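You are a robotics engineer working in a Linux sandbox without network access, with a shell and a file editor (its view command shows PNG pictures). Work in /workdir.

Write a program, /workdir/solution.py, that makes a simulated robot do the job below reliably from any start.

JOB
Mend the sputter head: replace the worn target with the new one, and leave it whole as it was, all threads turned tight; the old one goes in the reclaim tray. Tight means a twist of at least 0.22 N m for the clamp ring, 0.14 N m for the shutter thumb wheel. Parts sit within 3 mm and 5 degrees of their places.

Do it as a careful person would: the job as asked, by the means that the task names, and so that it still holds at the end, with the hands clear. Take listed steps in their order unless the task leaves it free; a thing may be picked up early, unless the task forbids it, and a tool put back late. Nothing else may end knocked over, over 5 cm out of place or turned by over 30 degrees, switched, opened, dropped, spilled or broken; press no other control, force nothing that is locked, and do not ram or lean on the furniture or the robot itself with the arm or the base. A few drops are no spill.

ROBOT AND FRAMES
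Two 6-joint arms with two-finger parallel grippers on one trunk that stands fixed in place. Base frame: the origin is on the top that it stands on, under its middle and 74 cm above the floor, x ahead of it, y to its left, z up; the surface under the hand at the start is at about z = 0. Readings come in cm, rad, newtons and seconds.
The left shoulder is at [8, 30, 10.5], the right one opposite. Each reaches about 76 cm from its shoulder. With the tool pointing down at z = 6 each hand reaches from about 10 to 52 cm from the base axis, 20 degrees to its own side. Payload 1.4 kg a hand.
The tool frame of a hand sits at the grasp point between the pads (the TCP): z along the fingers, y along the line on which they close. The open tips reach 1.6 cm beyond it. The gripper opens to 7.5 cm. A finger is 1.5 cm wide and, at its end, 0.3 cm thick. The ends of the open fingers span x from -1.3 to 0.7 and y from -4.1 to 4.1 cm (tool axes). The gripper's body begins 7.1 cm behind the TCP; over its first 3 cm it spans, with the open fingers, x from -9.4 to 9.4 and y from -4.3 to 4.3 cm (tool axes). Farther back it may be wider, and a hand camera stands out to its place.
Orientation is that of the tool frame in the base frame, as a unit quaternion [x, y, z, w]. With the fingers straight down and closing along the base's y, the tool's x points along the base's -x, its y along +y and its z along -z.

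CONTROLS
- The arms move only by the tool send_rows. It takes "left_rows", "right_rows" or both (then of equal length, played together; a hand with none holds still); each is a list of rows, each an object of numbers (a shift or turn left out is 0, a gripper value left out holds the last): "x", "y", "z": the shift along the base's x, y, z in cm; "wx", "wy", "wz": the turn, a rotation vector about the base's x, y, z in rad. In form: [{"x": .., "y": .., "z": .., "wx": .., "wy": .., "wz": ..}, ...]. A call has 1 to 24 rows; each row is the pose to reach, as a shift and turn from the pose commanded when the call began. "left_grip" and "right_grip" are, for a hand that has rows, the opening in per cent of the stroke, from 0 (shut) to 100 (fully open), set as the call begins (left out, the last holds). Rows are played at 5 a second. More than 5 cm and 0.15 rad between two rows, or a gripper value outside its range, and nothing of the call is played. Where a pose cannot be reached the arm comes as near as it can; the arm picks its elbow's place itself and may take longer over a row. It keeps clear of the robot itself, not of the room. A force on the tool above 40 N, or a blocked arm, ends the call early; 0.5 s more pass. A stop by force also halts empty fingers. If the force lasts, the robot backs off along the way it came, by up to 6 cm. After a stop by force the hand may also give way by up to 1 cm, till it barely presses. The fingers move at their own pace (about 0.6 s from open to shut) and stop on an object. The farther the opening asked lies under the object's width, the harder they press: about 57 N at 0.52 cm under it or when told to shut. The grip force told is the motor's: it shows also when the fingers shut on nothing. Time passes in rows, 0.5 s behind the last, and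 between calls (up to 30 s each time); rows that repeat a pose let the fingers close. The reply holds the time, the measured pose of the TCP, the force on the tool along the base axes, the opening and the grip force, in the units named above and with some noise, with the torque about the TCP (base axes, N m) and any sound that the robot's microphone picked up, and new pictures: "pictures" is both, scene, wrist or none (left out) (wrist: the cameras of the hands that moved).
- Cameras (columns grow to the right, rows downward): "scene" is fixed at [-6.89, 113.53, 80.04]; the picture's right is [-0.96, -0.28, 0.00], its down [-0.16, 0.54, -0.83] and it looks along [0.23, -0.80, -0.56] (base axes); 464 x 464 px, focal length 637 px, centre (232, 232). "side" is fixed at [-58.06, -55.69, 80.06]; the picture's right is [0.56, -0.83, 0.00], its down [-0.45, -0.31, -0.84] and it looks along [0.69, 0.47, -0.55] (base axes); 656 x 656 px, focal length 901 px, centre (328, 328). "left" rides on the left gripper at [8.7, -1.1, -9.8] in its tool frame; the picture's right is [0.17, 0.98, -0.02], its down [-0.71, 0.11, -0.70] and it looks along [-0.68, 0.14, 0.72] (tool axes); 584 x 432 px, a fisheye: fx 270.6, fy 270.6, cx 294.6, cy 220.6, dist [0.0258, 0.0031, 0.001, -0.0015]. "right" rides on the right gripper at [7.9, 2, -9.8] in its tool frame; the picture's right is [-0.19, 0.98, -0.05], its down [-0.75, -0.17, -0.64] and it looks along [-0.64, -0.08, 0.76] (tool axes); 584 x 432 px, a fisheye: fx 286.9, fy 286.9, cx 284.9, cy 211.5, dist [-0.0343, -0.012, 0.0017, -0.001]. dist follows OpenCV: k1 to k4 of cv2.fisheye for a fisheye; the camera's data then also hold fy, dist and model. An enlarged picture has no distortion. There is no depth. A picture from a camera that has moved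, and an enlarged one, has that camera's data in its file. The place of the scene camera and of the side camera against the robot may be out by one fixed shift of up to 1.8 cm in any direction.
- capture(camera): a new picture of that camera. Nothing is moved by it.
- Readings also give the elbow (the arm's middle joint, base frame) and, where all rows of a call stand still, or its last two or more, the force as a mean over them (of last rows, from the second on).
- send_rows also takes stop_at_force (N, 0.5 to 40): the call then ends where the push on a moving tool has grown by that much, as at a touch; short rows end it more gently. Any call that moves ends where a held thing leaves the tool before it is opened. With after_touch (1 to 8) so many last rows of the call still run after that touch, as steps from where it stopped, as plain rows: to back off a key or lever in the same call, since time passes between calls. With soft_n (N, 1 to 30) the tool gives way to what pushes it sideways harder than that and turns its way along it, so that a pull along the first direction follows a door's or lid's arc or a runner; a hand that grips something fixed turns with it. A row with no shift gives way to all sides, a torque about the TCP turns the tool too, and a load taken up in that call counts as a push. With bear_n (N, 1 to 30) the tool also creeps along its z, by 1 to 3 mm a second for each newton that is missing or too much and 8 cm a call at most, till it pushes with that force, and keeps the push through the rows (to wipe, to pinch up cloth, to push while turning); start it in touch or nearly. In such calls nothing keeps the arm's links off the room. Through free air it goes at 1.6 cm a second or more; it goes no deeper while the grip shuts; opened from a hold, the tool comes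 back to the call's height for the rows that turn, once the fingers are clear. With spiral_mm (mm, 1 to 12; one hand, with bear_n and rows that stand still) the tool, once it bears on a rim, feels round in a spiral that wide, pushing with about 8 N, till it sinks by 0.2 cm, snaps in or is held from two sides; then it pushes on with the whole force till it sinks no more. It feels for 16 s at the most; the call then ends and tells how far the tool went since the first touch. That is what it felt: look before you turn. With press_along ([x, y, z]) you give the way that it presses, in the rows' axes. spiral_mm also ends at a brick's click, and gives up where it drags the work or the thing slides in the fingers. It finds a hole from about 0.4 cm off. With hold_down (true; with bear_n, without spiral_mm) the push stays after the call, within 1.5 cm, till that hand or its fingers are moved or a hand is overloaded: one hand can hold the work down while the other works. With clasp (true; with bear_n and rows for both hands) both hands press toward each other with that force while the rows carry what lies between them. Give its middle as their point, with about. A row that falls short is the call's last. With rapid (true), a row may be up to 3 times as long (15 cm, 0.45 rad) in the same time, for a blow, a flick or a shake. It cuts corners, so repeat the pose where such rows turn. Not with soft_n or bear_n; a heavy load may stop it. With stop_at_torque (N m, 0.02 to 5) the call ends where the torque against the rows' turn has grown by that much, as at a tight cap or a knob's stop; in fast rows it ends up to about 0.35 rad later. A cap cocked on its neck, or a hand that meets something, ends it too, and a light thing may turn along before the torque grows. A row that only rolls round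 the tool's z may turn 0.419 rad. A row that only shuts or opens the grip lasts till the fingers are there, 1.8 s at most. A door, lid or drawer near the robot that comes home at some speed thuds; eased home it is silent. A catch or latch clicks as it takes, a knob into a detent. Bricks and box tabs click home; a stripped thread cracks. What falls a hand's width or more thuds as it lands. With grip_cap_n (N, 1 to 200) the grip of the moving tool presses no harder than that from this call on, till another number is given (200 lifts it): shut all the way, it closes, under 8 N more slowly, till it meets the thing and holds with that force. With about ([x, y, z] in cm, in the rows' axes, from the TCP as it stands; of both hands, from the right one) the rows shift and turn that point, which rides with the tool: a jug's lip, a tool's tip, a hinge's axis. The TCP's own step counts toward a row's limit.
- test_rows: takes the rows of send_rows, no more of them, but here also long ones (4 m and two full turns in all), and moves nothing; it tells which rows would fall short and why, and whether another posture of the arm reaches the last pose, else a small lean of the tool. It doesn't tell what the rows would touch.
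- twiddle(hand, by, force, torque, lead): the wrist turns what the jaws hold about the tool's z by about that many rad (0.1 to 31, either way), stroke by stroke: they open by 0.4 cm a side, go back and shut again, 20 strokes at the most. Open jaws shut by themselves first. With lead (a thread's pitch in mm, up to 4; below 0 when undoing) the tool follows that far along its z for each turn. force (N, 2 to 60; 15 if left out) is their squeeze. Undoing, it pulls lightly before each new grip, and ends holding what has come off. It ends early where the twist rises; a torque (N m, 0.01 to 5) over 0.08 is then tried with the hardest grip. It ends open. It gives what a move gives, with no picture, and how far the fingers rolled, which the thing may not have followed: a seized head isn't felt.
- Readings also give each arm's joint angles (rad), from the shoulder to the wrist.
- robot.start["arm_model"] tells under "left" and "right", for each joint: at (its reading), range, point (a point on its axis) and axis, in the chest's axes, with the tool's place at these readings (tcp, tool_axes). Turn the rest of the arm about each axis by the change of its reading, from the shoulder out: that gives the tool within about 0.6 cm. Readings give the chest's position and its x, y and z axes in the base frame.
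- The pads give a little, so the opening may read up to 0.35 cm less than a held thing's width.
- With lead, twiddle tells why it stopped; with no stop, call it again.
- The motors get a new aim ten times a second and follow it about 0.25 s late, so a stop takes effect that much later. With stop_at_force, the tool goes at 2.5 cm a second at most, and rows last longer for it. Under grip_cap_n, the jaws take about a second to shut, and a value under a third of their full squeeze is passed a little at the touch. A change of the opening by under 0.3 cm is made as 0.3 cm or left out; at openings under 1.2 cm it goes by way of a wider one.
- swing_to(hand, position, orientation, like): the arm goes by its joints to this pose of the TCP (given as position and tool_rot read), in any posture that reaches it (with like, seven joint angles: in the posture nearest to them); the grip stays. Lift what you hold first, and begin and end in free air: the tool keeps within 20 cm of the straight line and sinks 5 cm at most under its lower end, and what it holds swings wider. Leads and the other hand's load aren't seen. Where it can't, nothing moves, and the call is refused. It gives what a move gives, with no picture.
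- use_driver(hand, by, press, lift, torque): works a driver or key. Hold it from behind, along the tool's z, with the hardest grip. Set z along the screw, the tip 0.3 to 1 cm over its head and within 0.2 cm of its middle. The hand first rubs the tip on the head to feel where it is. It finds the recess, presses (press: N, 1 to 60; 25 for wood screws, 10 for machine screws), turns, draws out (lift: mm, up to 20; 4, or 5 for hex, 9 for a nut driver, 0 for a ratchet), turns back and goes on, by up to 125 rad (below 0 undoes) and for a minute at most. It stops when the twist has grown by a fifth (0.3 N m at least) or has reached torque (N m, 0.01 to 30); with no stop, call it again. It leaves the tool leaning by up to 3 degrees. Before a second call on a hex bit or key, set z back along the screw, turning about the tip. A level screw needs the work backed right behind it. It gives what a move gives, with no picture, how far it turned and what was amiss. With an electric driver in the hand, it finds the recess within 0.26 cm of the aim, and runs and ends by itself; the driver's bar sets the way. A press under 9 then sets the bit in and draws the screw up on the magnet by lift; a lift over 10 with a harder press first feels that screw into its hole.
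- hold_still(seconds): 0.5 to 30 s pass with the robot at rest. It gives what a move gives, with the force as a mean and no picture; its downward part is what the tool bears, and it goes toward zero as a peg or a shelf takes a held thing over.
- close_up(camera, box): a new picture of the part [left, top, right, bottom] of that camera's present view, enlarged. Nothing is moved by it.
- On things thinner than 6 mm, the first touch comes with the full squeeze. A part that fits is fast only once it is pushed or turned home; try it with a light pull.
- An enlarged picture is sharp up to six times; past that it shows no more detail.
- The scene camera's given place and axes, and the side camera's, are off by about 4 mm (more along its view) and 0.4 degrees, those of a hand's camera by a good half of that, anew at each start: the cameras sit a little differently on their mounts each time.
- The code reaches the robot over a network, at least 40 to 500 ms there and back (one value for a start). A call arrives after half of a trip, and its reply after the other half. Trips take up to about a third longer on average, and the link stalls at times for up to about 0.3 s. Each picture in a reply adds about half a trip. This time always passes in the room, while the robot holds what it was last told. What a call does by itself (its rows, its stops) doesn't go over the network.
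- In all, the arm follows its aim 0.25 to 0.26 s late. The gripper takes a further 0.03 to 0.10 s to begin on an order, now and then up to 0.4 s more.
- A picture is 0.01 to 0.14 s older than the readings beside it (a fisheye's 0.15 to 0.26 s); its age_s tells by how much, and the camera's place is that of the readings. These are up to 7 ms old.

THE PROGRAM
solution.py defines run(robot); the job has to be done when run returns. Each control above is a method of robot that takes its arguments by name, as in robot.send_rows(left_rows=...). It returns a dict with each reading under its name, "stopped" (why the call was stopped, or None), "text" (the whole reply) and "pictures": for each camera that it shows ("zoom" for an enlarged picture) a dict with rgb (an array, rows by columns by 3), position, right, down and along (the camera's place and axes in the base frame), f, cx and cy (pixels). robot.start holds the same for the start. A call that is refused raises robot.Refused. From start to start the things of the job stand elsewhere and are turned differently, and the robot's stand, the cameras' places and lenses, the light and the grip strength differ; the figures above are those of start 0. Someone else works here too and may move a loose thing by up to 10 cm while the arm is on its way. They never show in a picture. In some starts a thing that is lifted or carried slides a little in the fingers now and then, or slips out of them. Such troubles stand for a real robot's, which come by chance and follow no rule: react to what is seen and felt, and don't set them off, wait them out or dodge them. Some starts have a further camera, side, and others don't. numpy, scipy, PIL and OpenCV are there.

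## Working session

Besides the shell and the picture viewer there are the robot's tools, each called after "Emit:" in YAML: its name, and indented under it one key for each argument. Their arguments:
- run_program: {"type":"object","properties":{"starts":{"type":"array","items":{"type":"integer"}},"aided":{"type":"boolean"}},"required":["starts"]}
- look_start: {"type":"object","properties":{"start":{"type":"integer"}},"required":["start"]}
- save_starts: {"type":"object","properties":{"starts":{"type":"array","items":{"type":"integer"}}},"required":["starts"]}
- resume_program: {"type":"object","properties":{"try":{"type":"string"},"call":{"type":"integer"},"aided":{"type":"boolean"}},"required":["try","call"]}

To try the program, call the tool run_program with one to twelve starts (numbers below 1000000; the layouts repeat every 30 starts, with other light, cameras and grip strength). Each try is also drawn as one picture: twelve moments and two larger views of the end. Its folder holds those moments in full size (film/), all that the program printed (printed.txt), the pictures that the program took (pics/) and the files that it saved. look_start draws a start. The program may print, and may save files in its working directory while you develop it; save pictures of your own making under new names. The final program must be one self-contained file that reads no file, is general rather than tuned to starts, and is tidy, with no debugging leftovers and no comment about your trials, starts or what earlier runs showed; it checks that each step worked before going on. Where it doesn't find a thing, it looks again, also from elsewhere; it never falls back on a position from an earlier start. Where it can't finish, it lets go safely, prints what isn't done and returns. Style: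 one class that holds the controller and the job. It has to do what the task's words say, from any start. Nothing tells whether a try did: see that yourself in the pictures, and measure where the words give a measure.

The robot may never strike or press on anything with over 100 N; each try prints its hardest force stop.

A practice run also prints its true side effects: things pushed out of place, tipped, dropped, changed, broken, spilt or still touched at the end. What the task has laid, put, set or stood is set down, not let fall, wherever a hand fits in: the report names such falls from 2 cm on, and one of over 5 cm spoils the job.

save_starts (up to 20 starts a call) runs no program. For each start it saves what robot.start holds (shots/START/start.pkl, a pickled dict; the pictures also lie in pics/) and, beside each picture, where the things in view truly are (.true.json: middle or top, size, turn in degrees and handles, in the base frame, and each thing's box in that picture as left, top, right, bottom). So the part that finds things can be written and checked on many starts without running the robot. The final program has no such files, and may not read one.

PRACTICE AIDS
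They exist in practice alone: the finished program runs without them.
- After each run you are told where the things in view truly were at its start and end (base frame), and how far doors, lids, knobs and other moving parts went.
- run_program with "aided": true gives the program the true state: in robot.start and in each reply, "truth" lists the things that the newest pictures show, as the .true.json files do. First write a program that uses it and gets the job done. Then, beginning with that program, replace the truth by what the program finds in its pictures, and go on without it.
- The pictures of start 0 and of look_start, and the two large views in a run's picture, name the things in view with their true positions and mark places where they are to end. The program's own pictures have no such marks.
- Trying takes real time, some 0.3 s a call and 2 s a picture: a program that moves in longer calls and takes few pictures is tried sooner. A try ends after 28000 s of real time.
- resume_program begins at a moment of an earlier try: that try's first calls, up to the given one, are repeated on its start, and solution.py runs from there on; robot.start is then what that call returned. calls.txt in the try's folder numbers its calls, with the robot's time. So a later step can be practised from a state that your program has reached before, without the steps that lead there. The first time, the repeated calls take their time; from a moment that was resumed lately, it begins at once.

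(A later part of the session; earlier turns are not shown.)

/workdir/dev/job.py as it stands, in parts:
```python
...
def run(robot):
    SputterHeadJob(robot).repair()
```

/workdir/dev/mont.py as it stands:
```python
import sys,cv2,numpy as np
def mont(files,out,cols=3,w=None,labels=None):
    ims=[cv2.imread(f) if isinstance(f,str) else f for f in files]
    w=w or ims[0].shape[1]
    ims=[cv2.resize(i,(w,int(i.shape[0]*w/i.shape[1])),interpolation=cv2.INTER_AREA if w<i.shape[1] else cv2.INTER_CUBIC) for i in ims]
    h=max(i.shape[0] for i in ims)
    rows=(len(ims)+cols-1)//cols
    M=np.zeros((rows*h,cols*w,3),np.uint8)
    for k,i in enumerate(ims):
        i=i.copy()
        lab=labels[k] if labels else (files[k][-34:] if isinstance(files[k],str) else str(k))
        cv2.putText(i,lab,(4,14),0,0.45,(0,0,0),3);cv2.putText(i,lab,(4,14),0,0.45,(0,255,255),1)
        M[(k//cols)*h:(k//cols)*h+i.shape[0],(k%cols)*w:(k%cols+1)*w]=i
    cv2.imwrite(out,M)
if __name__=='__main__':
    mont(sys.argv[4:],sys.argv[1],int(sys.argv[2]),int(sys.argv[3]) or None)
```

Emit:
run_program:
  starts: [210,211,212,213,214,215,216,217,218,219,220,221]

```text
start 210: the program ran to its end; ended at 773 s after 506 calls; force stops 0; side effects: none; picture: runs/031_start210/film.png
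truly, at the start (base frame, cm): head flange middle [26.0, 16.2, 6.0], turned -52.0 degrees; new target middle [27.0, 47.1, 1.4], turned -43.0 degrees; aperture ring middle [26.0, 16.2, 7.0], turned -52.0 degrees; shutter middle [27.4, 14.5, 8.8], turned -52.0 degrees; friction collar middle [29.6, 11.7, 10.1], turned -52.0 degrees; cathode shield middle [26.0, 16.2, 4.1], turned -52.0 degrees; shutter thumb wheel middle [29.6, 11.6, 11.2], turned -52.0 degrees; spu scrap top [21.7, -12.3, 0.4], turned -79.0 degrees; orange duster middle [36.6, -24.6, 2.1], its own corners [[35.8, -22.5, 0.1], [34.6, -33.4, 0.3], [32.1, -17.9, 1.1], [40.2, -14.6, 0.1]], 18% lying open; leaflet middle [49.2, 16.6, 13.1], turned -103.0 degrees; spares board middle [31.5, 46.9, 0.4], turned -105.0 degrees; reclaim tray middle [21.7, -12.3, 1.2], turned -79.0 degrees; jar lid middle [68.4, -8.4, 8.0], turned 54.0 degrees; sample jar middle [68.4, -8.4, 4.2], turned 54.0 degrees; code reader book-in key middle [79.2, 13.8, 2.9], slid to -0.0 (shut 0.0, open 0.3)
truly, at the end (base frame, cm): head flange middle [26.0, 16.2, 6.0], turned -52.0 degrees; new target middle [26.1, 16.3, 5.1], turned -126.0 degrees; aperture ring middle [26.0, 16.3, 7.0], turned -54.0 degrees; shutter middle [27.4, 14.5, 8.8], turned -53.0 degrees; friction collar middle [29.6, 11.6, 10.1], turned -48.0 degrees; cathode shield middle [26.0, 16.2, 4.1], turned -52.0 degrees; shutter thumb wheel middle [29.6, 11.6, 11.2], turned -149.0 degrees; worn target middle [22.0, -12.4, 1.0], turned -80.0 degrees; spu scrap top [21.7, -12.3, 0.4], turned -79.0 degrees; spares board middle [31.5, 46.9, 0.4], turned -105.0 degrees; orange duster middle [36.6, -24.6, 2.1], its own corners [[35.8, -22.5, 0.1], [34.6, -33.4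, 0.3], [32.1, -17.9, 1.1], [40.2, -14.6, 0.1]], 18% lying open; reclaim tray middle [21.7, -12.3, 1.2], turned -79.0 degrees; leaflet middle [49.2, 16.6, 13.1], turned -103.0 degrees
truly, parts that move: code reader book-in key slides from 0 (shut) to 3 (open) mm: -0 at the start, -0 to -0 on the way, -0 at the end
The head is whole and tight with its new target; the old one is in the tray.

start 211: the program ran to its end; ended at 957 s after 579 calls; force stops 0; side effects: none; picture: runs/031_start211/film.png
truly, at the start (base frame, cm): head flange middle [15.7, 9.9, 5.9], turned -57.0 degrees; new target middle [9.5, 44.2, 0.7], turned 138.0 degrees; aperture ring middle [15.7, 9.9, 6.9], turned -57.0 degrees; shutter middle [17.0, 7.8, 8.9], turned -57.0 degrees; friction collar middle [19.2, 4.5, 10.3], turned -57.0 degrees; cathode shield middle [15.7, 9.9, 3.8], turned -57.0 degrees; shutter thumb wheel middle [19.2, 4.5, 11.5], turned -57.0 degrees; spu scrap top [21.7, -13.5, -0.3], turned -63.0 degrees; leaflet middle [36.9, 31.2, 12.3], turned -70.0 degrees; orange duster middle [50.0, -17.4, 1.4], its own corners [[48.4, -15.9, -0.6], [51.9, -26.2, -0.4], [43.1, -13.3, 0.5], [49.1, -6.9, -0.6]], 18% lying open; reclaim tray middle [21.7, -13.5, 0.5], turned -63.0 degrees; spares board middle [10.9, 44.5, -0.3], turned -115.0 degrees; jar lid middle [73.1, 18.2, 8.2], turned 59.0 degrees
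truly, at the end (base frame, cm): head flange middle [15.7, 9.8, 5.9], turned -57.0 degrees; aperture ring middle [15.7, 9.8, 6.9], turned -6.0 degrees; shutter middle [17.1, 7.9, 9.0], turned -58.0 degrees; friction collar middle [19.1, 4.4, 10.3], turned -86.0 degrees; clamp ring middle [15.7, 9.8, 4.8], turned 16.0 degrees; cathode shield middle [15.7, 9.8, 3.8], turned -6.0 degrees; shutter thumb wheel middle [19.2, 4.5, 11.5], turned -14.0 degrees; worn target middle [22.0, -13.3, 0.4], turned -68.0 degrees; spu scrap top [21.7, -13.5, -0.3], turned -63.0 degrees; leaflet middle [36.9, 31.2, 12.3], turned -70.0 degrees; spares board middle [10.9, 44.5, -0.3], turned -115.0 degrees; reclaim tray middle [21.7, -13.5, 0.5], turned -63.0 degrees; orange duster middle [50.0, -17.4, 1.4], its own corners [[48.4, -15.9, -0.6], [51.9, -26.2, -0.4], [43.1, -13.3, 0.5], [49.1, -6.9, -0.6]], 18% lying open
Setback: the shield isn't where it was.
The head is whole and tight with its new target; the old one is in the tray.

start 212: the program ran to its end; ended at 888 s after 542 calls; force stops 0; side effects: none; picture: runs/031_start212/film.png
truly, at the start (base frame, cm): head flange middle [24.4, 10.7, 5.4], turned -78.0 degrees; new target middle [33.9, 37.1, 0.5], turned -32.0 degrees; aperture ring middle [24.4, 10.7, 6.4], turned -78.0 degrees; shutter middle [24.9, 8.5, 8.4], turned -78.0 degrees; friction collar middle [25.7, 4.8, 9.7], turned -78.0 degrees; cathode shield middle [24.4, 10.7, 3.4], turned -78.0 degrees; shutter thumb wheel middle [25.7, 4.7, 10.9], turned -78.0 degrees; spu scrap top [21.3, -9.4, -0.5], turned -129.0 degrees; orange duster middle [40.6, -30.2, 1.2], its own corners [[39.8, -28.1, -0.8], [38.6, -39.0, -0.6],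 [36.0, -23.6, 0.2], [44.1, -20.3, -0.8]], 18% lying open; spares board middle [32.1, 38.8, -0.5], turned -110.0 degrees; leaflet middle [48.1, 5.1, 11.9], turned -93.0 degrees; reclaim tray middle [21.3, -9.4, 0.3], turned -129.0 degrees; jar lid middle [75.1, -12.6, 8.0], turned -31.0 degrees; sample jar middle [75.1, -12.6, 3.8], turned -31.0 degrees
truly, at the end (base frame, cm): head flange middle [24.4, 10.7, 5.4], turned -78.0 degrees; new target middle [24.4, 10.8, 4.5], turned -120.0 degrees; aperture ring middle [24.4, 10.8, 6.4], turned -70.0 degrees; shutter middle [25.0, 8.5, 8.4], turned -79.0 degrees; friction collar middle [25.6, 4.7, 9.7], turned -86.0 degrees; cathode shield middle [24.4, 10.7, 3.4], turned -69.0 degrees; shutter thumb wheel middle [25.7, 4.7, 10.9], turned 37.0 degrees; worn target middle [21.3, -9.3, 0.1], turned -81.0 degrees; spu scrap top [21.3, -9.4, -0.5], turned -129.0 degrees; spares board middle [32.1, 38.8, -0.5], turned -110.0 degrees; orange duster middle [40.6, -30.2, 1.2], its own corners [[39.8, -28.1, -0.8], [38.6, -39.0, -0.6], [36.0, -23.6, 0.2], [44.1, -20.3, -0.8]], 18% lying open; reclaim tray middle [21.3, -9.4, 0.3], turned -129.0 degrees; leaflet middle [48.1, 5.1, 11.9], turned -93.0 degrees
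The head is whole and tight with its new target; the old one is in the tray.

start 213: the program ran to its end; ended at 874 s after 548 calls; force stops 0; side effects: none; picture: runs/031_start213/film.png
truly, at the start (base frame, cm): head flange middle [17.5, 10.9, 5.9], turned -162.0 degrees; new target middle [19.9, 41.2, 0.6], turned -19.0 degrees; aperture ring middle [17.5, 10.9, 7.1], turned -162.0 degrees; shutter middle [15.1, 10.1, 9.2], turned -162.0 degrees; friction collar middle [11.2, 8.9, 10.6], turned -162.0 degrees; cathode shield middle [17.5, 10.9, 3.8], turned -162.0 degrees; shutter thumb wheel middle [11.1, 8.9, 11.9], turned -162.0 degrees; spu scrap top [16.8, -18.1, -0.5], turned -64.0 degrees; orange duster middle [44.9, -27.8, 1.2], its own corners [[43.6, -26.0, -0.8], [45.3, -36.8, -0.6], [38.8, -22.6, 0.3], [45.8, -17.3, -0.8]], 18% lying open; leaflet middle [49.8, 13.8, 11.6], turned -89.0 degrees; spares board middle [23.1, 36.6, -0.5], turned -89.0 degrees; reclaim tray middle [16.8, -18.1, 0.3], turned -64.0 degrees; code reader book-in key middle [76.1, 20.3, 2.0], slid to -0.0 (shut 0.0, open 0.3); jar lid middle [71.8, 4.3, 7.3], turned 73.0 degrees; sample jar middle [71.8, 4.3, 3.4], turned 73.0 degrees
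truly, at the end (base frame, cm): head flange middle [17.4, 10.9, 5.9], turned -163.0 degrees; new target middle [17.4, 10.9, 5.0], turned -145.0 degrees; aperture ring middle [17.5, 10.9, 7.1], turned -166.0 degrees; shutter middle [15.0, 10.1, 9.2], turned -163.0 degrees; friction collar middle [11.1, 9.0, 10.6], turned -167.0 degrees; clamp ring middle [17.4, 10.9, 4.9], turned -10.0 degrees; cathode shield middle [17.4, 10.9, 3.8], turned -165.0 degrees; shutter thumb wheel middle [11.1, 8.9, 11.9], turned -122.0 degrees; worn target middle [16.9, -18.0, 0.2], turned -157.0 degrees; spu scrap top [16.8, -18.1, -0.5], turned -64.0 degrees; spares board middle [23.1, 36.5, -0.5], turned -89.0 degrees; reclaim tray middle [16.8, -18.1, 0.3], turned -64.0 degrees; orange duster middle [44.9, -27.8, 1.2], its own corners [[43.6, -26.0, -0.8], [45.3, -36.8, -0.6], [38.8, -22.6, 0.3], [45.8, -17.3, -0.8]], 18% lying open; leaflet middle [49.8, 13.8, 11.6], turned -89.0 degrees
truly, parts that move: code reader book-in key slides from 0 (shut) to 3 (open) mm: -0 at the start, -0 to -0 on the way, -0 at the end
Setback: stopped in row 5 (left hand): the held thing left the tool; the commanded pose is now the measured one.
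The head is whole and tight with its new target; the old one is in the tray.

start 214: the program ran to its end; ended at 1024 s after 526 calls; force stops 0; side effects: none; picture: runs/031_start214/film.png
truly, at the start (base frame, cm): head flange middle [26.8, 19.6, 5.0], turned -108.0 degrees; new target middle [16.5, 42.2, 0.4], turned -44.0 degrees; aperture ring middle [26.8, 19.6, 6.0], turned -108.0 degrees; shutter middle [26.1, 17.5, 7.8], turned -108.0 degrees; friction collar middle [25.0, 14.0, 9.1], turned -108.0 degrees; cathode shield middle [26.8, 19.6, 3.1], turned -108.0 degrees; shutter thumb wheel middle [25.0, 14.0, 10.2], turned -108.0 degrees; spu scrap top [25.9, -14.0, -0.6], turned -104.0 degrees; orange duster middle [43.1, -22.0, 1.1], its own corners [[41.9, -20.1, -0.9], [43.1, -31.0, -0.7], [37.2, -16.5, 0.2], [44.5, -11.5, -0.9]], 18% lying open; leaflet middle [49.9, 13.4, 11.4], turned -92.0 degrees; reclaim tray middle [25.9, -14.0, 0.2], turned -104.0 degrees; spares board middle [21.0, 41.0, -0.6], turned -94.0 degrees; code reader book-in key middle [76.3, 24.8, 1.9], slid to -0.0 (shut 0.0, open 0.3); jar lid middle [68.2, 3.2, 7.1], turned 25.0 degrees; sample jar middle [68.2, 3.2, 3.2], turned 25.0 degrees
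truly, at the end (base frame, cm): head flange middle [26.8, 19.5, 5.0], turned -108.0 degrees; new target middle [26.8, 19.5, 4.2], turned -163.0 degrees; aperture ring middle [26.8, 19.5, 6.0], turned -114.0 degrees; shutter middle [26.1, 17.5, 7.8], turned -109.0 degrees; friction collar middle [24.9, 14.0, 9.1], turned -115.0 degrees; clamp ring middle [26.8, 19.5, 4.1], turned 68.0 degrees; cathode shield middle [26.8, 19.5, 3.1], turned -114.0 degrees; shutter thumb wheel middle [24.9, 14.0, 10.2], turned 87.0 degrees; worn target middle [25.9, -14.0, 0.0], turned -144.0 degrees; spu scrap top [25.9, -14.0, -0.6], turned -104.0 degrees; spares board middle [21.0, 41.0, -0.6], turned -94.0 degrees; reclaim tray middle [25.9, -14.0, 0.2], turned -104.0 degrees; orange duster middle [43.1, -22.0, 1.1], its own corners [[41.9, -20.1, -0.9], [43.1, -31.0, -0.7], [37.2, -16.5, 0.2], [44.5, -11.5, -0.9]], 18% lying open; leaflet middle [49.9, 13.4, 11.4], turned -92.0 degrees
truly, parts that move: code reader book-in key slides from 0 (shut) to 3 (open) mm: -0 at the start, -0 to -0 on the way, -0 at the end
The head is whole and tight with its new target; the old one is in the tray.

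start 215: the program ran to its end; ended at 799 s after 522 calls; force stops 0; side effects: none; picture: runs/031_start215/film.png
truly, at the start (base frame, cm): head flange middle [28.8, 12.2, 5.8], turned -154.0 degrees; new target middle [35.9, 35.4, 1.1], turned -65.0 degrees; aperture ring middle [28.8, 12.2, 6.8], turned -154.0 degrees; shutter middle [26.7, 11.2, 8.7], turned -154.0 degrees; friction collar middle [23.4, 9.6, 10.0], turned -154.0 degrees; cathode shield middle [28.8, 12.2, 3.8], turned -154.0 degrees; shutter thumb wheel middle [23.4, 9.6, 11.1], turned -154.0 degrees; spu scrap top [17.5, -10.8, 0.0], turned -130.0 degrees; spares board middle [34.9, 39.0, 0.1], turned -125.0 degrees; orange duster middle [22.7, -27.4, 1.8], its own corners [[22.7, -25.1, -0.2], [17.7, -34.9, -0.1], [20.8, -19.5, 0.8], [29.6, -19.4, -0.3]], 18% lying open; jar lid middle [59.7, -16.0, 8.2], turned 9.0 degrees; leaflet middle [47.5, 5.6, 12.4], turned -122.0 degrees; sample jar middle [59.7, -16.0, 4.2], turned 9.0 degrees; reclaim tray middle [17.5, -10.8, 0.9], turned -130.0 degrees; sample pouch middle [71.1, -40.5, 0.6]; inbox tray middle [77.0, -44.3, 1.6], turned -33.0 degrees
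truly, at the end (base frame, cm): head flange middle [28.7, 12.2, 5.8], turned -155.0 degrees; new target middle [28.8, 12.2, 4.9], turned -131.0 degrees; aperture ring middle [28.7, 12.2, 6.8], turned -164.0 degrees; shutter middle [26.7, 11.2, 8.7], turned -156.0 degrees; friction collar middle [23.3, 9.8, 10.0], turned -165.0 degrees; cathode shield middle [28.7, 12.2, 3.8], turned -164.0 degrees; shutter thumb wheel middle [23.3, 9.7, 11.1], turned 127.0 degrees; worn target middle [17.7, -11.0, 0.7], turned -175.0 degrees; spu scrap top [17.5, -10.8, 0.0], turned -130.0 degrees; orange duster middle [22.7, -27.4, 1.8], its own corners [[22.7, -25.1, -0.2], [17.7, -34.9, -0.1], [20.8, -19.5, 0.8], [29.6, -19.4, -0.3]], 18% lying open; spares board middle [34.9, 39.0, 0.1], turned -125.0 degrees; reclaim tray middle [17.5, -10.8, 0.9], turned -130.0 degrees; leaflet middle [47.5, 5.6, 12.4], turned -122.0 degrees; jar lid middle [59.7, -16.0, 8.2], turned 9.0 degrees
The head is whole and tight with its new target; the old one is in the tray.

start 216: the program ran to its end; ended at 854 s after 543 calls; force stops 0; side effects: none; picture: runs/031_start216/film.png
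truly, at the start (base frame, cm): head flange middle [19.5, 4.3, 6.1], turned -139.0 degrees; new target middle [11.7, 43.6, 1.1], turned 99.0 degrees; aperture ring middle [19.5, 4.3, 7.2], turned -139.0 degrees; shutter middle [17.7, 2.7, 9.2], turned -139.0 degrees; friction collar middle [14.7, 0.2, 10.6], turned -139.0 degrees; cathode shield middle [19.5, 4.3, 4.1], turned -139.0 degrees; shutter thumb wheel middle [14.7, 0.2, 11.8], turned -139.0 degrees; spu scrap top [19.4, -17.9, 0.1], turned -97.0 degrees; leaflet middle [40.4, 26.8, 12.5], turned -76.0 degrees; orange duster middle [43.3, -16.3, 1.8], its own corners [[41.7, -14.7, -0.2], [45.0, -25.1, 0.0], [36.5, -12.0, 0.8], [42.6, -5.8, -0.2]], 18% lying open; reclaim tray middle [19.4, -17.9, 0.9], turned -97.0 degrees; spares board middle [14.8, 45.3, 0.1], turned -78.0 degrees; jar lid middle [69.1, 19.2, 8.3], turned 48.0 degrees; code reader book-in key middle [66.7, 36.0, 2.6], slid to -0.0 (shut 0.0, open 0.3); sample jar middle [69.1, 19.2, 4.2], turned 48.0 degrees
truly, at the end (base frame, cm): head flange middle [19.5, 4.3, 6.1], turned -139.0 degrees; new target middle [19.5, 4.3, 5.2], turned 17.0 degrees; aperture ring middle [19.4, 4.3, 7.2], turned -142.0 degrees; shutter middle [17.7, 2.7, 9.2], turned -140.0 degrees; friction collar middle [14.6, 0.2, 10.6], turned -136.0 degrees; cathode shield middle [19.5, 4.3, 4.1], turned -142.0 degrees; shutter thumb wheel middle [14.7, 0.2, 11.8], turned -47.0 degrees; worn target middle [19.4, -17.4, 0.7], turned -89.0 degrees; spu scrap top [19.4, -17.9, 0.1], turned -97.0 degrees; leaflet middle [40.4, 26.8, 12.5], turned -76.0 degrees; spares board middle [14.8, 45.3, 0.1], turned -78.0 degrees; reclaim tray middle [19.4, -17.9, 0.9],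 turned -97.0 degrees; orange duster middle [43.3, -16.3, 1.8], its own corners [[41.7, -14.7, -0.2], [45.0, -25.1, 0.0], [36.5, -12.0, 0.8], [42.6, -5.8, -0.2]], 18% lying open
truly, parts that move: code reader book-in key slides from 0 (shut) to 3 (open) mm: -0 at the start, -0 to -0 on the way, -0 at the end
The head is whole and tight with its new target; the old one is in the tray.

start 217: the program ran to its end; ended at 1023 s after 542 calls; force stops 0; side effects: none; picture: runs/031_start217/film.png
truly, at the start (base frame, cm): head flange middle [15.1, -13.8, 5.5], turned -150.0 degrees; new target middle [19.1, 18.7, 0.7], turned 39.0 degrees; aperture ring middle [15.1, -13.8, 6.5], turned -150.0 degrees; shutter middle [13.2, -15.0, 8.4], turned -150.0 degrees; friction collar middle [10.0, -16.8, 9.7], turned -150.0 degrees; cathode shield middle [15.1, -13.8, 3.5], turned -150.0 degrees; shutter thumb wheel middle [9.9, -16.9, 10.8], turned -150.0 degrees; spu scrap top [23.7, -39.7, -0.3], turned -87.0 degrees; reclaim tray middle [23.7, -39.7, 0.5], turned -87.0 degrees; orange duster middle [43.0, -45.3, 1.4], its own corners [[41.8, -43.5, -0.6], [43.2, -54.4, -0.4], [37.1, -39.9, 0.5], [44.2, -34.9, -0.6]], 18% lying open; spares board middle [19.3, 20.0, -0.3], turned -72.0 degrees; leaflet middle [43.3, -6.0, 12.1], turned -78.0 degrees; jar lid middle [68.5, -25.9, 7.7], turned -20.0 degrees; sample jar middle [68.5, -25.9, 3.7], turned -20.0 degrees
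truly, at the end (base frame, cm): head flange middle [15.1, -13.8, 5.5], turned -149.0 degrees; new target middle [15.1, -13.8, 4.6], turned -27.0 degrees; aperture ring middle [15.1, -13.8, 6.5], turned -150.0 degrees; shutter middle [13.2, -15.0, 8.4], turned -151.0 degrees; friction collar middle [9.9, -16.8, 9.7], turned -147.0 degrees; cathode shield middle [15.1, -13.8, 3.5], turned -150.0 degrees; shutter thumb wheel middle [9.9, -16.9, 10.8], turned -128.0 degrees; worn target middle [23.7, -39.9, 0.3], turned 111.0 degrees; spu scrap top [23.7, -39.7, -0.3], turned -87.0 degrees; reclaim tray middle [23.7, -39.7, 0.5], turned -87.0 degrees; spares board middle [19.3, 20.0, -0.3], turned -72.0 degrees; orange duster middle [43.0, -45.3, 1.4], its own corners [[41.8, -43.5, -0.6], [43.2, -54.4, -0.4], [37.1, -39.9, 0.5], [44.2, -34.9, -0.6]], 18% lying open; leaflet middle [43.3, -6.0, 12.1], turned -78.0 degrees
Setback: stopped in row 6 (right hand): the held thing left the tool; the commanded pose is now the measured one.
The head is whole and tight with its new target; the old one is in the tray.

start 218: the program ran to its end; ended at 985 s after 562 calls; force stops 0; side effects: none; picture: runs/031_start218/film.png
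truly, at the start (base frame, cm): head flange middle [28.0, -1.7, 6.8], turned -47.0 degrees; new target middle [17.9, 31.3, 1.5], turned 81.0 degrees; aperture ring middle [28.0, -1.7, 7.9], turned -47.0 degrees; shutter middle [29.7, -3.5, 10.0], turned -47.0 degrees; friction collar middle [32.5, -6.5, 11.4], turned -47.0 degrees; cathode shield middle [28.0, -1.7, 4.6], turned -47.0 degrees; shutter thumb wheel middle [32.5, -6.6, 12.7], turned -47.0 degrees; spu scrap top [32.1, -25.1, 0.4], turned -65.0 degrees; orange duster middle [49.9, -29.5, 2.1], its own corners [[48.4, -27.8, 0.1], [51.1, -38.4, 0.3], [43.3, -24.9, 1.1], [49.7, -18.9, 0.1]], 18% lying open; reclaim tray middle [32.1, -25.1, 1.2], turned -65.0 degrees; spares board middle [20.5, 30.6, 0.4], turned -67.0 degrees; leaflet middle [47.8, 9.6, 12.6], turned -82.0 degrees
truly, at the end (base frame, cm): head flange middle [28.0, -1.7, 6.8], turned -47.0 degrees; new target middle [28.0, -1.7, 5.8], turned -101.0 degrees; aperture ring middle [28.0, -1.7, 7.9], turned -50.0 degrees; shutter middle [29.7, -3.5, 10.0], turned -48.0 degrees; friction collar middle [32.4, -6.6, 11.4], turned -51.0 degrees; cathode shield middle [28.0, -1.7, 4.6], turned -49.0 degrees; shutter thumb wheel middle [32.5, -6.6, 12.7], turned -161.0 degrees; worn target middle [31.9, -25.5, 1.1], turned -90.0 degrees; spu scrap top [32.1, -25.1, 0.4], turned -65.0 degrees; spares board middle [20.5, 30.6, 0.4], turned -67.0 degrees; reclaim tray middle [32.1, -25.1, 1.2], turned -65.0 degrees; orange duster middle [49.9, -29.5, 2.1], its own corners [[48.4, -27.8, 0.1], [51.1, -38.4, 0.3], [43.3, -24.9, 1.1], [49.7, -18.9, 0.1]], 18% lying open; leaflet middle [47.8, 9.6, 12.6], turned -82.0 degrees
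The head is whole and tight with its new target; the old one is in the tray.

start 219: the program ran to its end; ended at 822 s after 533 calls; force stops 0; side effects: none; picture: runs/031_start219/film.png
truly, at the start (base frame, cm): head flange middle [24.1, 10.8, 5.1], turned -111.0 degrees; new target middle [14.6, 47.4, 0.6], turned -70.0 degrees; aperture ring middle [24.1, 10.8, 6.1], turned -111.0 degrees; shutter middle [23.3, 8.7, 8.0], turned -111.0 degrees; friction collar middle [22.0, 5.3, 9.2], turned -111.0 degrees; cathode shield middle [24.1, 10.8, 3.2], turned -111.0 degrees; shutter thumb wheel middle [22.0, 5.3, 10.4], turned -111.0 degrees; spu scrap top [26.1, -15.9, -0.5], turned -61.0 degrees; leaflet middle [41.8, 20.2, 11.6], turned -78.0 degrees; orange duster middle [46.4, -16.1, 1.3], its own corners [[44.9, -14.4, -0.7], [47.9, -25.0, -0.6], [39.7, -11.6, 0.3], [46.0, -5.5, -0.8]], 18% lying open; reclaim tray middle [26.1, -15.9, 0.4], turned -61.0 degrees; spares board middle [13.1, 46.9, -0.4], turned -57.0 degrees; jar lid middle [66.8, 17.9, 7.2], turned 1.0 degrees; sample jar middle [66.8, 17.9, 3.4], turned 1.0 degrees; code reader book-in key middle [71.2, 35.6, 2.1], slid to -0.0 (shut 0.0, open 0.3)
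truly, at the end (base frame, cm): head flange middle [24.1, 10.8, 5.1], turned -111.0 degrees; new target middle [24.1, 10.8, 4.3], turned 164.0 degrees; aperture ring middle [24.1, 10.8, 6.1], turned -104.0 degrees; shutter middle [23.3, 8.7, 8.0], turned -112.0 degrees; friction collar middle [21.9, 5.3, 9.2], turned -162.0 degrees; cathode shield middle [24.1, 10.8, 3.2], turned -104.0 degrees; shutter thumb wheel middle [22.0, 5.3, 10.4], turned -177.0 degrees; worn target middle [25.5, -14.7, 0.2], turned -140.0 degrees; spu scrap top [26.1, -15.9, -0.5], turned -61.0 degrees; spares board middle [13.2, 46.9, -0.4], turned -58.0 degrees; leaflet middle [41.8, 20.2, 11.6], turned -78.0 degrees; reclaim tray middle [26.1, -15.9, 0.4], turned -61.0 degrees; orange duster middle [46.4, -16.1, 1.3], its own corners [[44.9, -14.4, -0.7], [47.9, -25.0, -0.6], [39.7, -11.6, 0.3], [46.0, -5.5, -0.8]], 18% lying open
truly, parts that move: code reader book-in key slides from 0 (shut) to 3 (open) mm: -0 at the start, -0 to -0 on the way, -0 at the end
Setback: the friction collar isn't where it was.
The head is whole and tight with its new target; the old one is in the tray.

start 220: the program ran to its end; ended at 1033 s after 534 calls; force stops 0; side effects: none; picture: runs/031_start220/film.png
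truly, at the start (base frame, cm): head flange middle [20.0, -3.0, 5.8], turned -72.0 degrees; new target middle [13.9, 19.3, 0.3], turned 136.0 degrees; aperture ring middle [20.0, -3.0, 6.8], turned -72.0 degrees; shutter middle [20.7, -5.2, 8.7], turned -72.0 degrees; friction collar middle [21.8, -8.7, 10.0], turned -72.0 degrees; cathode shield middle [20.0, -3.0, 3.8], turned -72.0 degrees; shutter thumb wheel middle [21.8, -8.8, 11.1], turned -72.0 degrees; spu scrap top [26.8, -40.8, 0.0], turned -109.0 degrees; reclaim tray middle [26.8, -40.8, 0.8], turned -109.0 degrees; leaflet middle [44.3, -9.3, 12.1], turned -80.0 degrees; orange duster middle [52.8, -45.2, 1.7], its own corners [[51.2, -43.6, -0.2], [54.7, -54.0, -0.1], [45.9, -41.1, 0.8], [51.9, -34.7, -0.3]], 18% lying open; spares board middle [17.2, 11.7, 0.0], turned -53.0 degrees; code reader plug middle [77.8, 45.4, 19.6], turned 13.0 degrees; code reader book-in key middle [75.3, 7.6, 2.6], slid to -0.0 (shut 0.0, open 0.3)
truly, at the end (base frame, cm): head flange middle [20.0, -3.1, 5.8], turned -72.0 degrees; new target middle [20.0, -3.0, 4.9], turned 80.0 degrees; aperture ring middle [20.0, -3.0, 6.8], turned -77.0 degrees; shutter middle [20.7, -5.2, 8.7], turned -73.0 degrees; friction collar middle [21.8, -8.8, 10.0], turned -79.0 degrees; cathode shield middle [20.0, -3.1, 3.8], turned -77.0 degrees; shutter thumb wheel middle [21.8, -8.8, 11.1], turned 140.0 degrees; worn target middle [26.7, -40.9, 0.7], turned -171.0 degrees; spu scrap top [26.8, -40.8, 0.0], turned -109.0 degrees; reclaim tray middle [26.8, -40.8, 0.8], turned -109.0 degrees; spares board middle [17.2, 11.7, 0.0], turned -53.0 degrees; leaflet middle [44.3, -9.3, 12.1], turned -80.0 degrees; orange duster middle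 [52.8, -45.2, 1.7], its own corners [[51.2, -43.6, -0.2], [54.7, -54.0, -0.1], [45.9, -41.1, 0.8], [51.9, -34.7, -0.3]], 18% lying open
truly, parts that move: code reader book-in key slides from 0 (shut) to 3 (open) mm: -0 at the start, -0 to -0 on the way, -0 at the end
The head is whole and tight with its new target; the old one is in the tray.

start 221: the program ran to its end; ended at 829 s after 553 calls; force stops 0; side effects: none; picture: runs/031_start221/film.png
truly, at the start (base frame, cm): head flange middle [23.5, 6.3, 5.8], turned -100.0 degrees; new target middle [23.2, 35.7, 0.8], turned -12.0 degrees; aperture ring middle [23.5, 6.3, 6.9], turned -100.0 degrees; shutter middle [23.1, 4.0, 8.9], turned -100.0 degrees; friction collar middle [22.5, 0.1, 10.3], turned -100.0 degrees; cathode shield middle [23.5, 6.3, 3.8], turned -100.0 degrees; shutter thumb wheel middle [22.4, 0.1, 11.5], turned -100.0 degrees; spu scrap top [21.3, -19.0, -0.3], turned -101.0 degrees; orange duster middle [41.1, -25.1, 1.5], its own corners [[39.9, -23.2, -0.5], [40.9, -34.1, -0.4], [35.3, -19.4, 0.5], [42.6, -14.6, -0.6]], 18% lying open; spares board middle [25.5, 40.0, -0.3], turned -101.0 degrees; leaflet middle [47.4, 18.2, 12.1], turned -94.0 degrees; reclaim tray middle [21.3, -19.0, 0.6], turned -101.0 degrees; jar lid middle [74.0, -1.5, 8.4], turned 24.0 degrees
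truly, at the end (base frame, cm): head flange middle [23.5, 6.3, 5.8], turned -100.0 degrees; new target middle [23.5, 6.4, 4.9], turned -98.0 degrees; aperture ring middle [23.5, 6.3, 6.9], turned -113.0 degrees; shutter middle [23.2, 4.0, 8.9], turned -101.0 degrees; friction collar middle [22.4, 0.1, 10.3], turned -105.0 degrees; clamp ring middle [23.5, 6.3, 4.8], turned 39.0 degrees; cathode shield middle [23.5, 6.3, 3.8], turned -113.0 degrees; shutter thumb wheel middle [22.4, 0.1, 11.5], turned 116.0 degrees; worn target middle [21.2, -18.7, 0.4], turned -70.0 degrees; spu scrap top [21.3, -19.0, -0.3], turned -101.0 degrees; spares board middle [25.5, 40.0, -0.3], turned -101.0 degrees; reclaim tray middle [21.3, -19.0, 0.6], turned -101.0 degrees; orange duster middle [41.1, -25.1, 1.5], its own corners [[39.9, -23.2, -0.5], [40.9, -34.1, -0.4], [35.3, -19.4, 0.5], [42.6, -14.6, -0.6]], 18% lying open; leaflet middle [47.4, 18.2, 12.1], turned -94.0 degrees
Setback: the fingers missed the clamp ring.
The head is whole and tight with its new target; the old one is in the tray.
```

```bash
cd /workdir; ls runs/031_start221; head -c 600 runs/031_start221/calls.txt; echo; cat runs/031_start221/printed.txt | cut -c1-300; ls runs/031_start221/pics | wc -l
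```

```text
calls.txt
film
film.png
pics
printed.txt
solution.py
1 1.2 s send_rows
2 4.4 s send_rows
3 4.4 s capture
4 9.5 s send_rows
5 9.5 s capture
6 12.8 s send_rows
7 12.8 s capture
8 14.0 s send_rows
9 17.2 s send_rows
10 17.2 s capture
11 22.3 s send_rows
12 22.3 s capture
13 25.6 s send_rows
14 25.6 s capture
15 26.0 s capture
16 26.1 s capture
17 30.0 s send_rows
18 30.0 s capture
19 36.9 s close_up
20 38.9 s send_rows
21 39.0 s close_up
22 39.6 s capture
23 43.0 s send_rows
24 43.0 s close_up
25 43.7 s capture
26 49.2 s send_rows
27 49.2 s close_up
28 49.8 s capture
29 50.3 s capture
30 50.4 s capture
31 56.7 s send_rows
32 57.4 s send_rows
33 60.
Setback: the fingers missed the clamp ring.
The head is whole and tight with its new target; the old one is in the tray.
254
```

View /workdir/runs/031_start211/film.png

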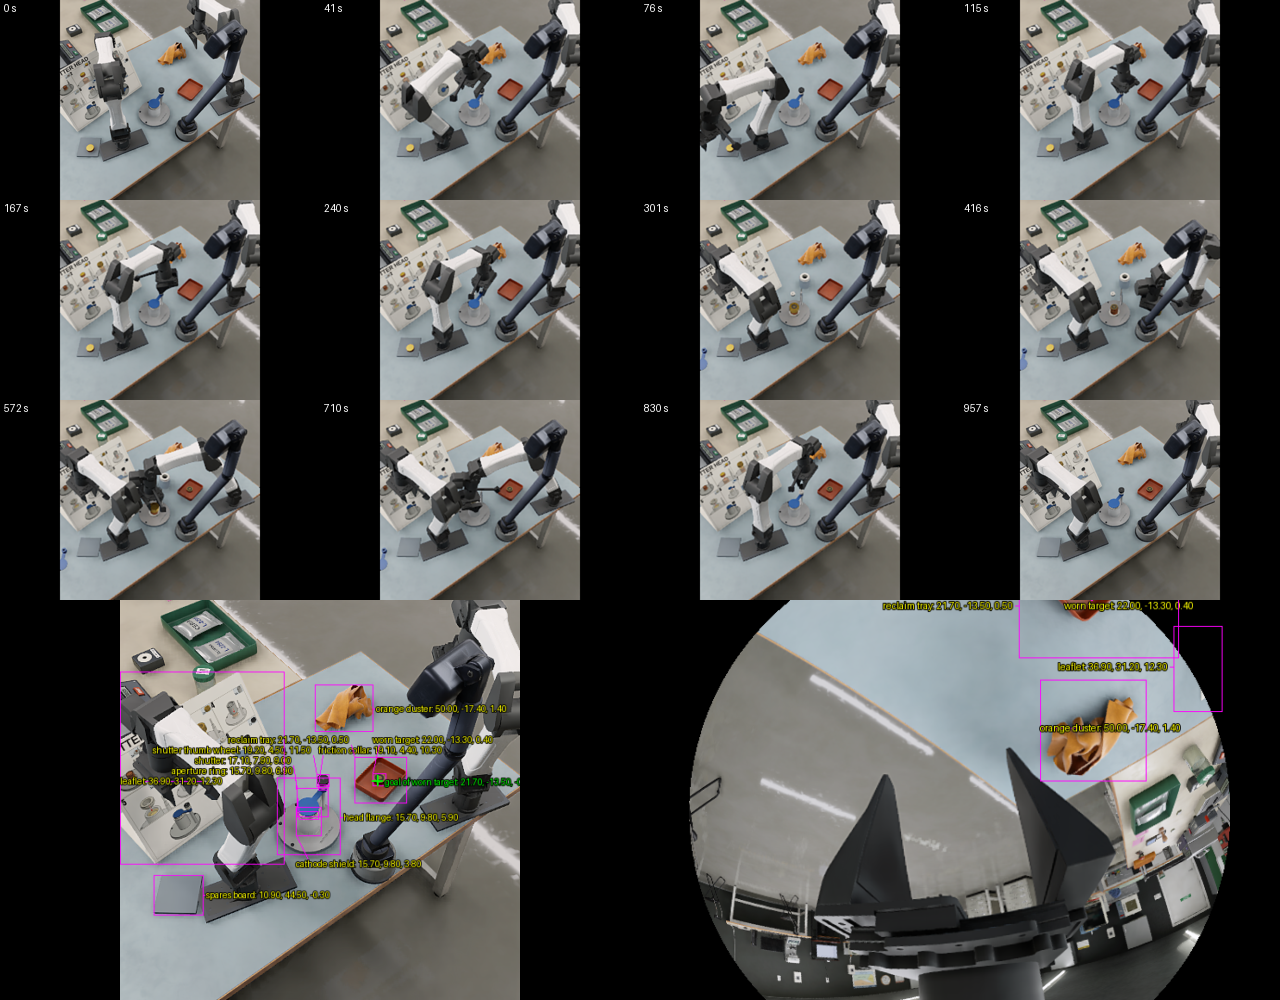

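```bash
cd /workdir && cat > dev/around.py <<'EOF'
import sys,glob,re,subprocess,os
files=[]
for d in sys.argv[1:]:
    L=open(f'/workdir/runs/{d}/calls.txt').read().split('\n');P=sorted(p for p in glob.glob(f'/workdir/runs/{d}/pics/*') if not p.endswith('json'))
    P=[p for p in P if not os.path.basename(p).startswith('000')]
    n=0
    for l in L:
        if 'capture' in l or 'close_up' in l: n+=1
        if 'hold_still' in l: print(d,l,n,len(P),[os.path.basename(p) for p in P[n-2:n+4]]);files+=P[n-2:n+4]
if os.path.exists('/workdir/v/a.jpg'): os.remove('/workdir/v/a.jpg')
subprocess.run(['python3','/workdir/dev/mont.py','/workdir/v/a.jpg','6','300']+files)
EOF
python3 dev/around.py 031_start221 031_start213 031_start217
```

```text
031_start221 250 416.7 s hold_still 65 123 ['280_zoom.png', '283_zoom.png', '292_zoom.png', '294_left.png', '295_zoom.png', '298_zoom.png']
031_start213 157 282.5 s hold_still 43 121 ['166_zoom.png', '172_zoom.png', '191_zoom.png', '193_left.png', '194_zoom.png', '196_left.png']
031_start217 389 753.7 s hold_still 92 121 ['427_zoom.png', '435_zoom.png', '441_zoom.png', '443_right.png', '444_zoom.png', '447_zoom.png']
```

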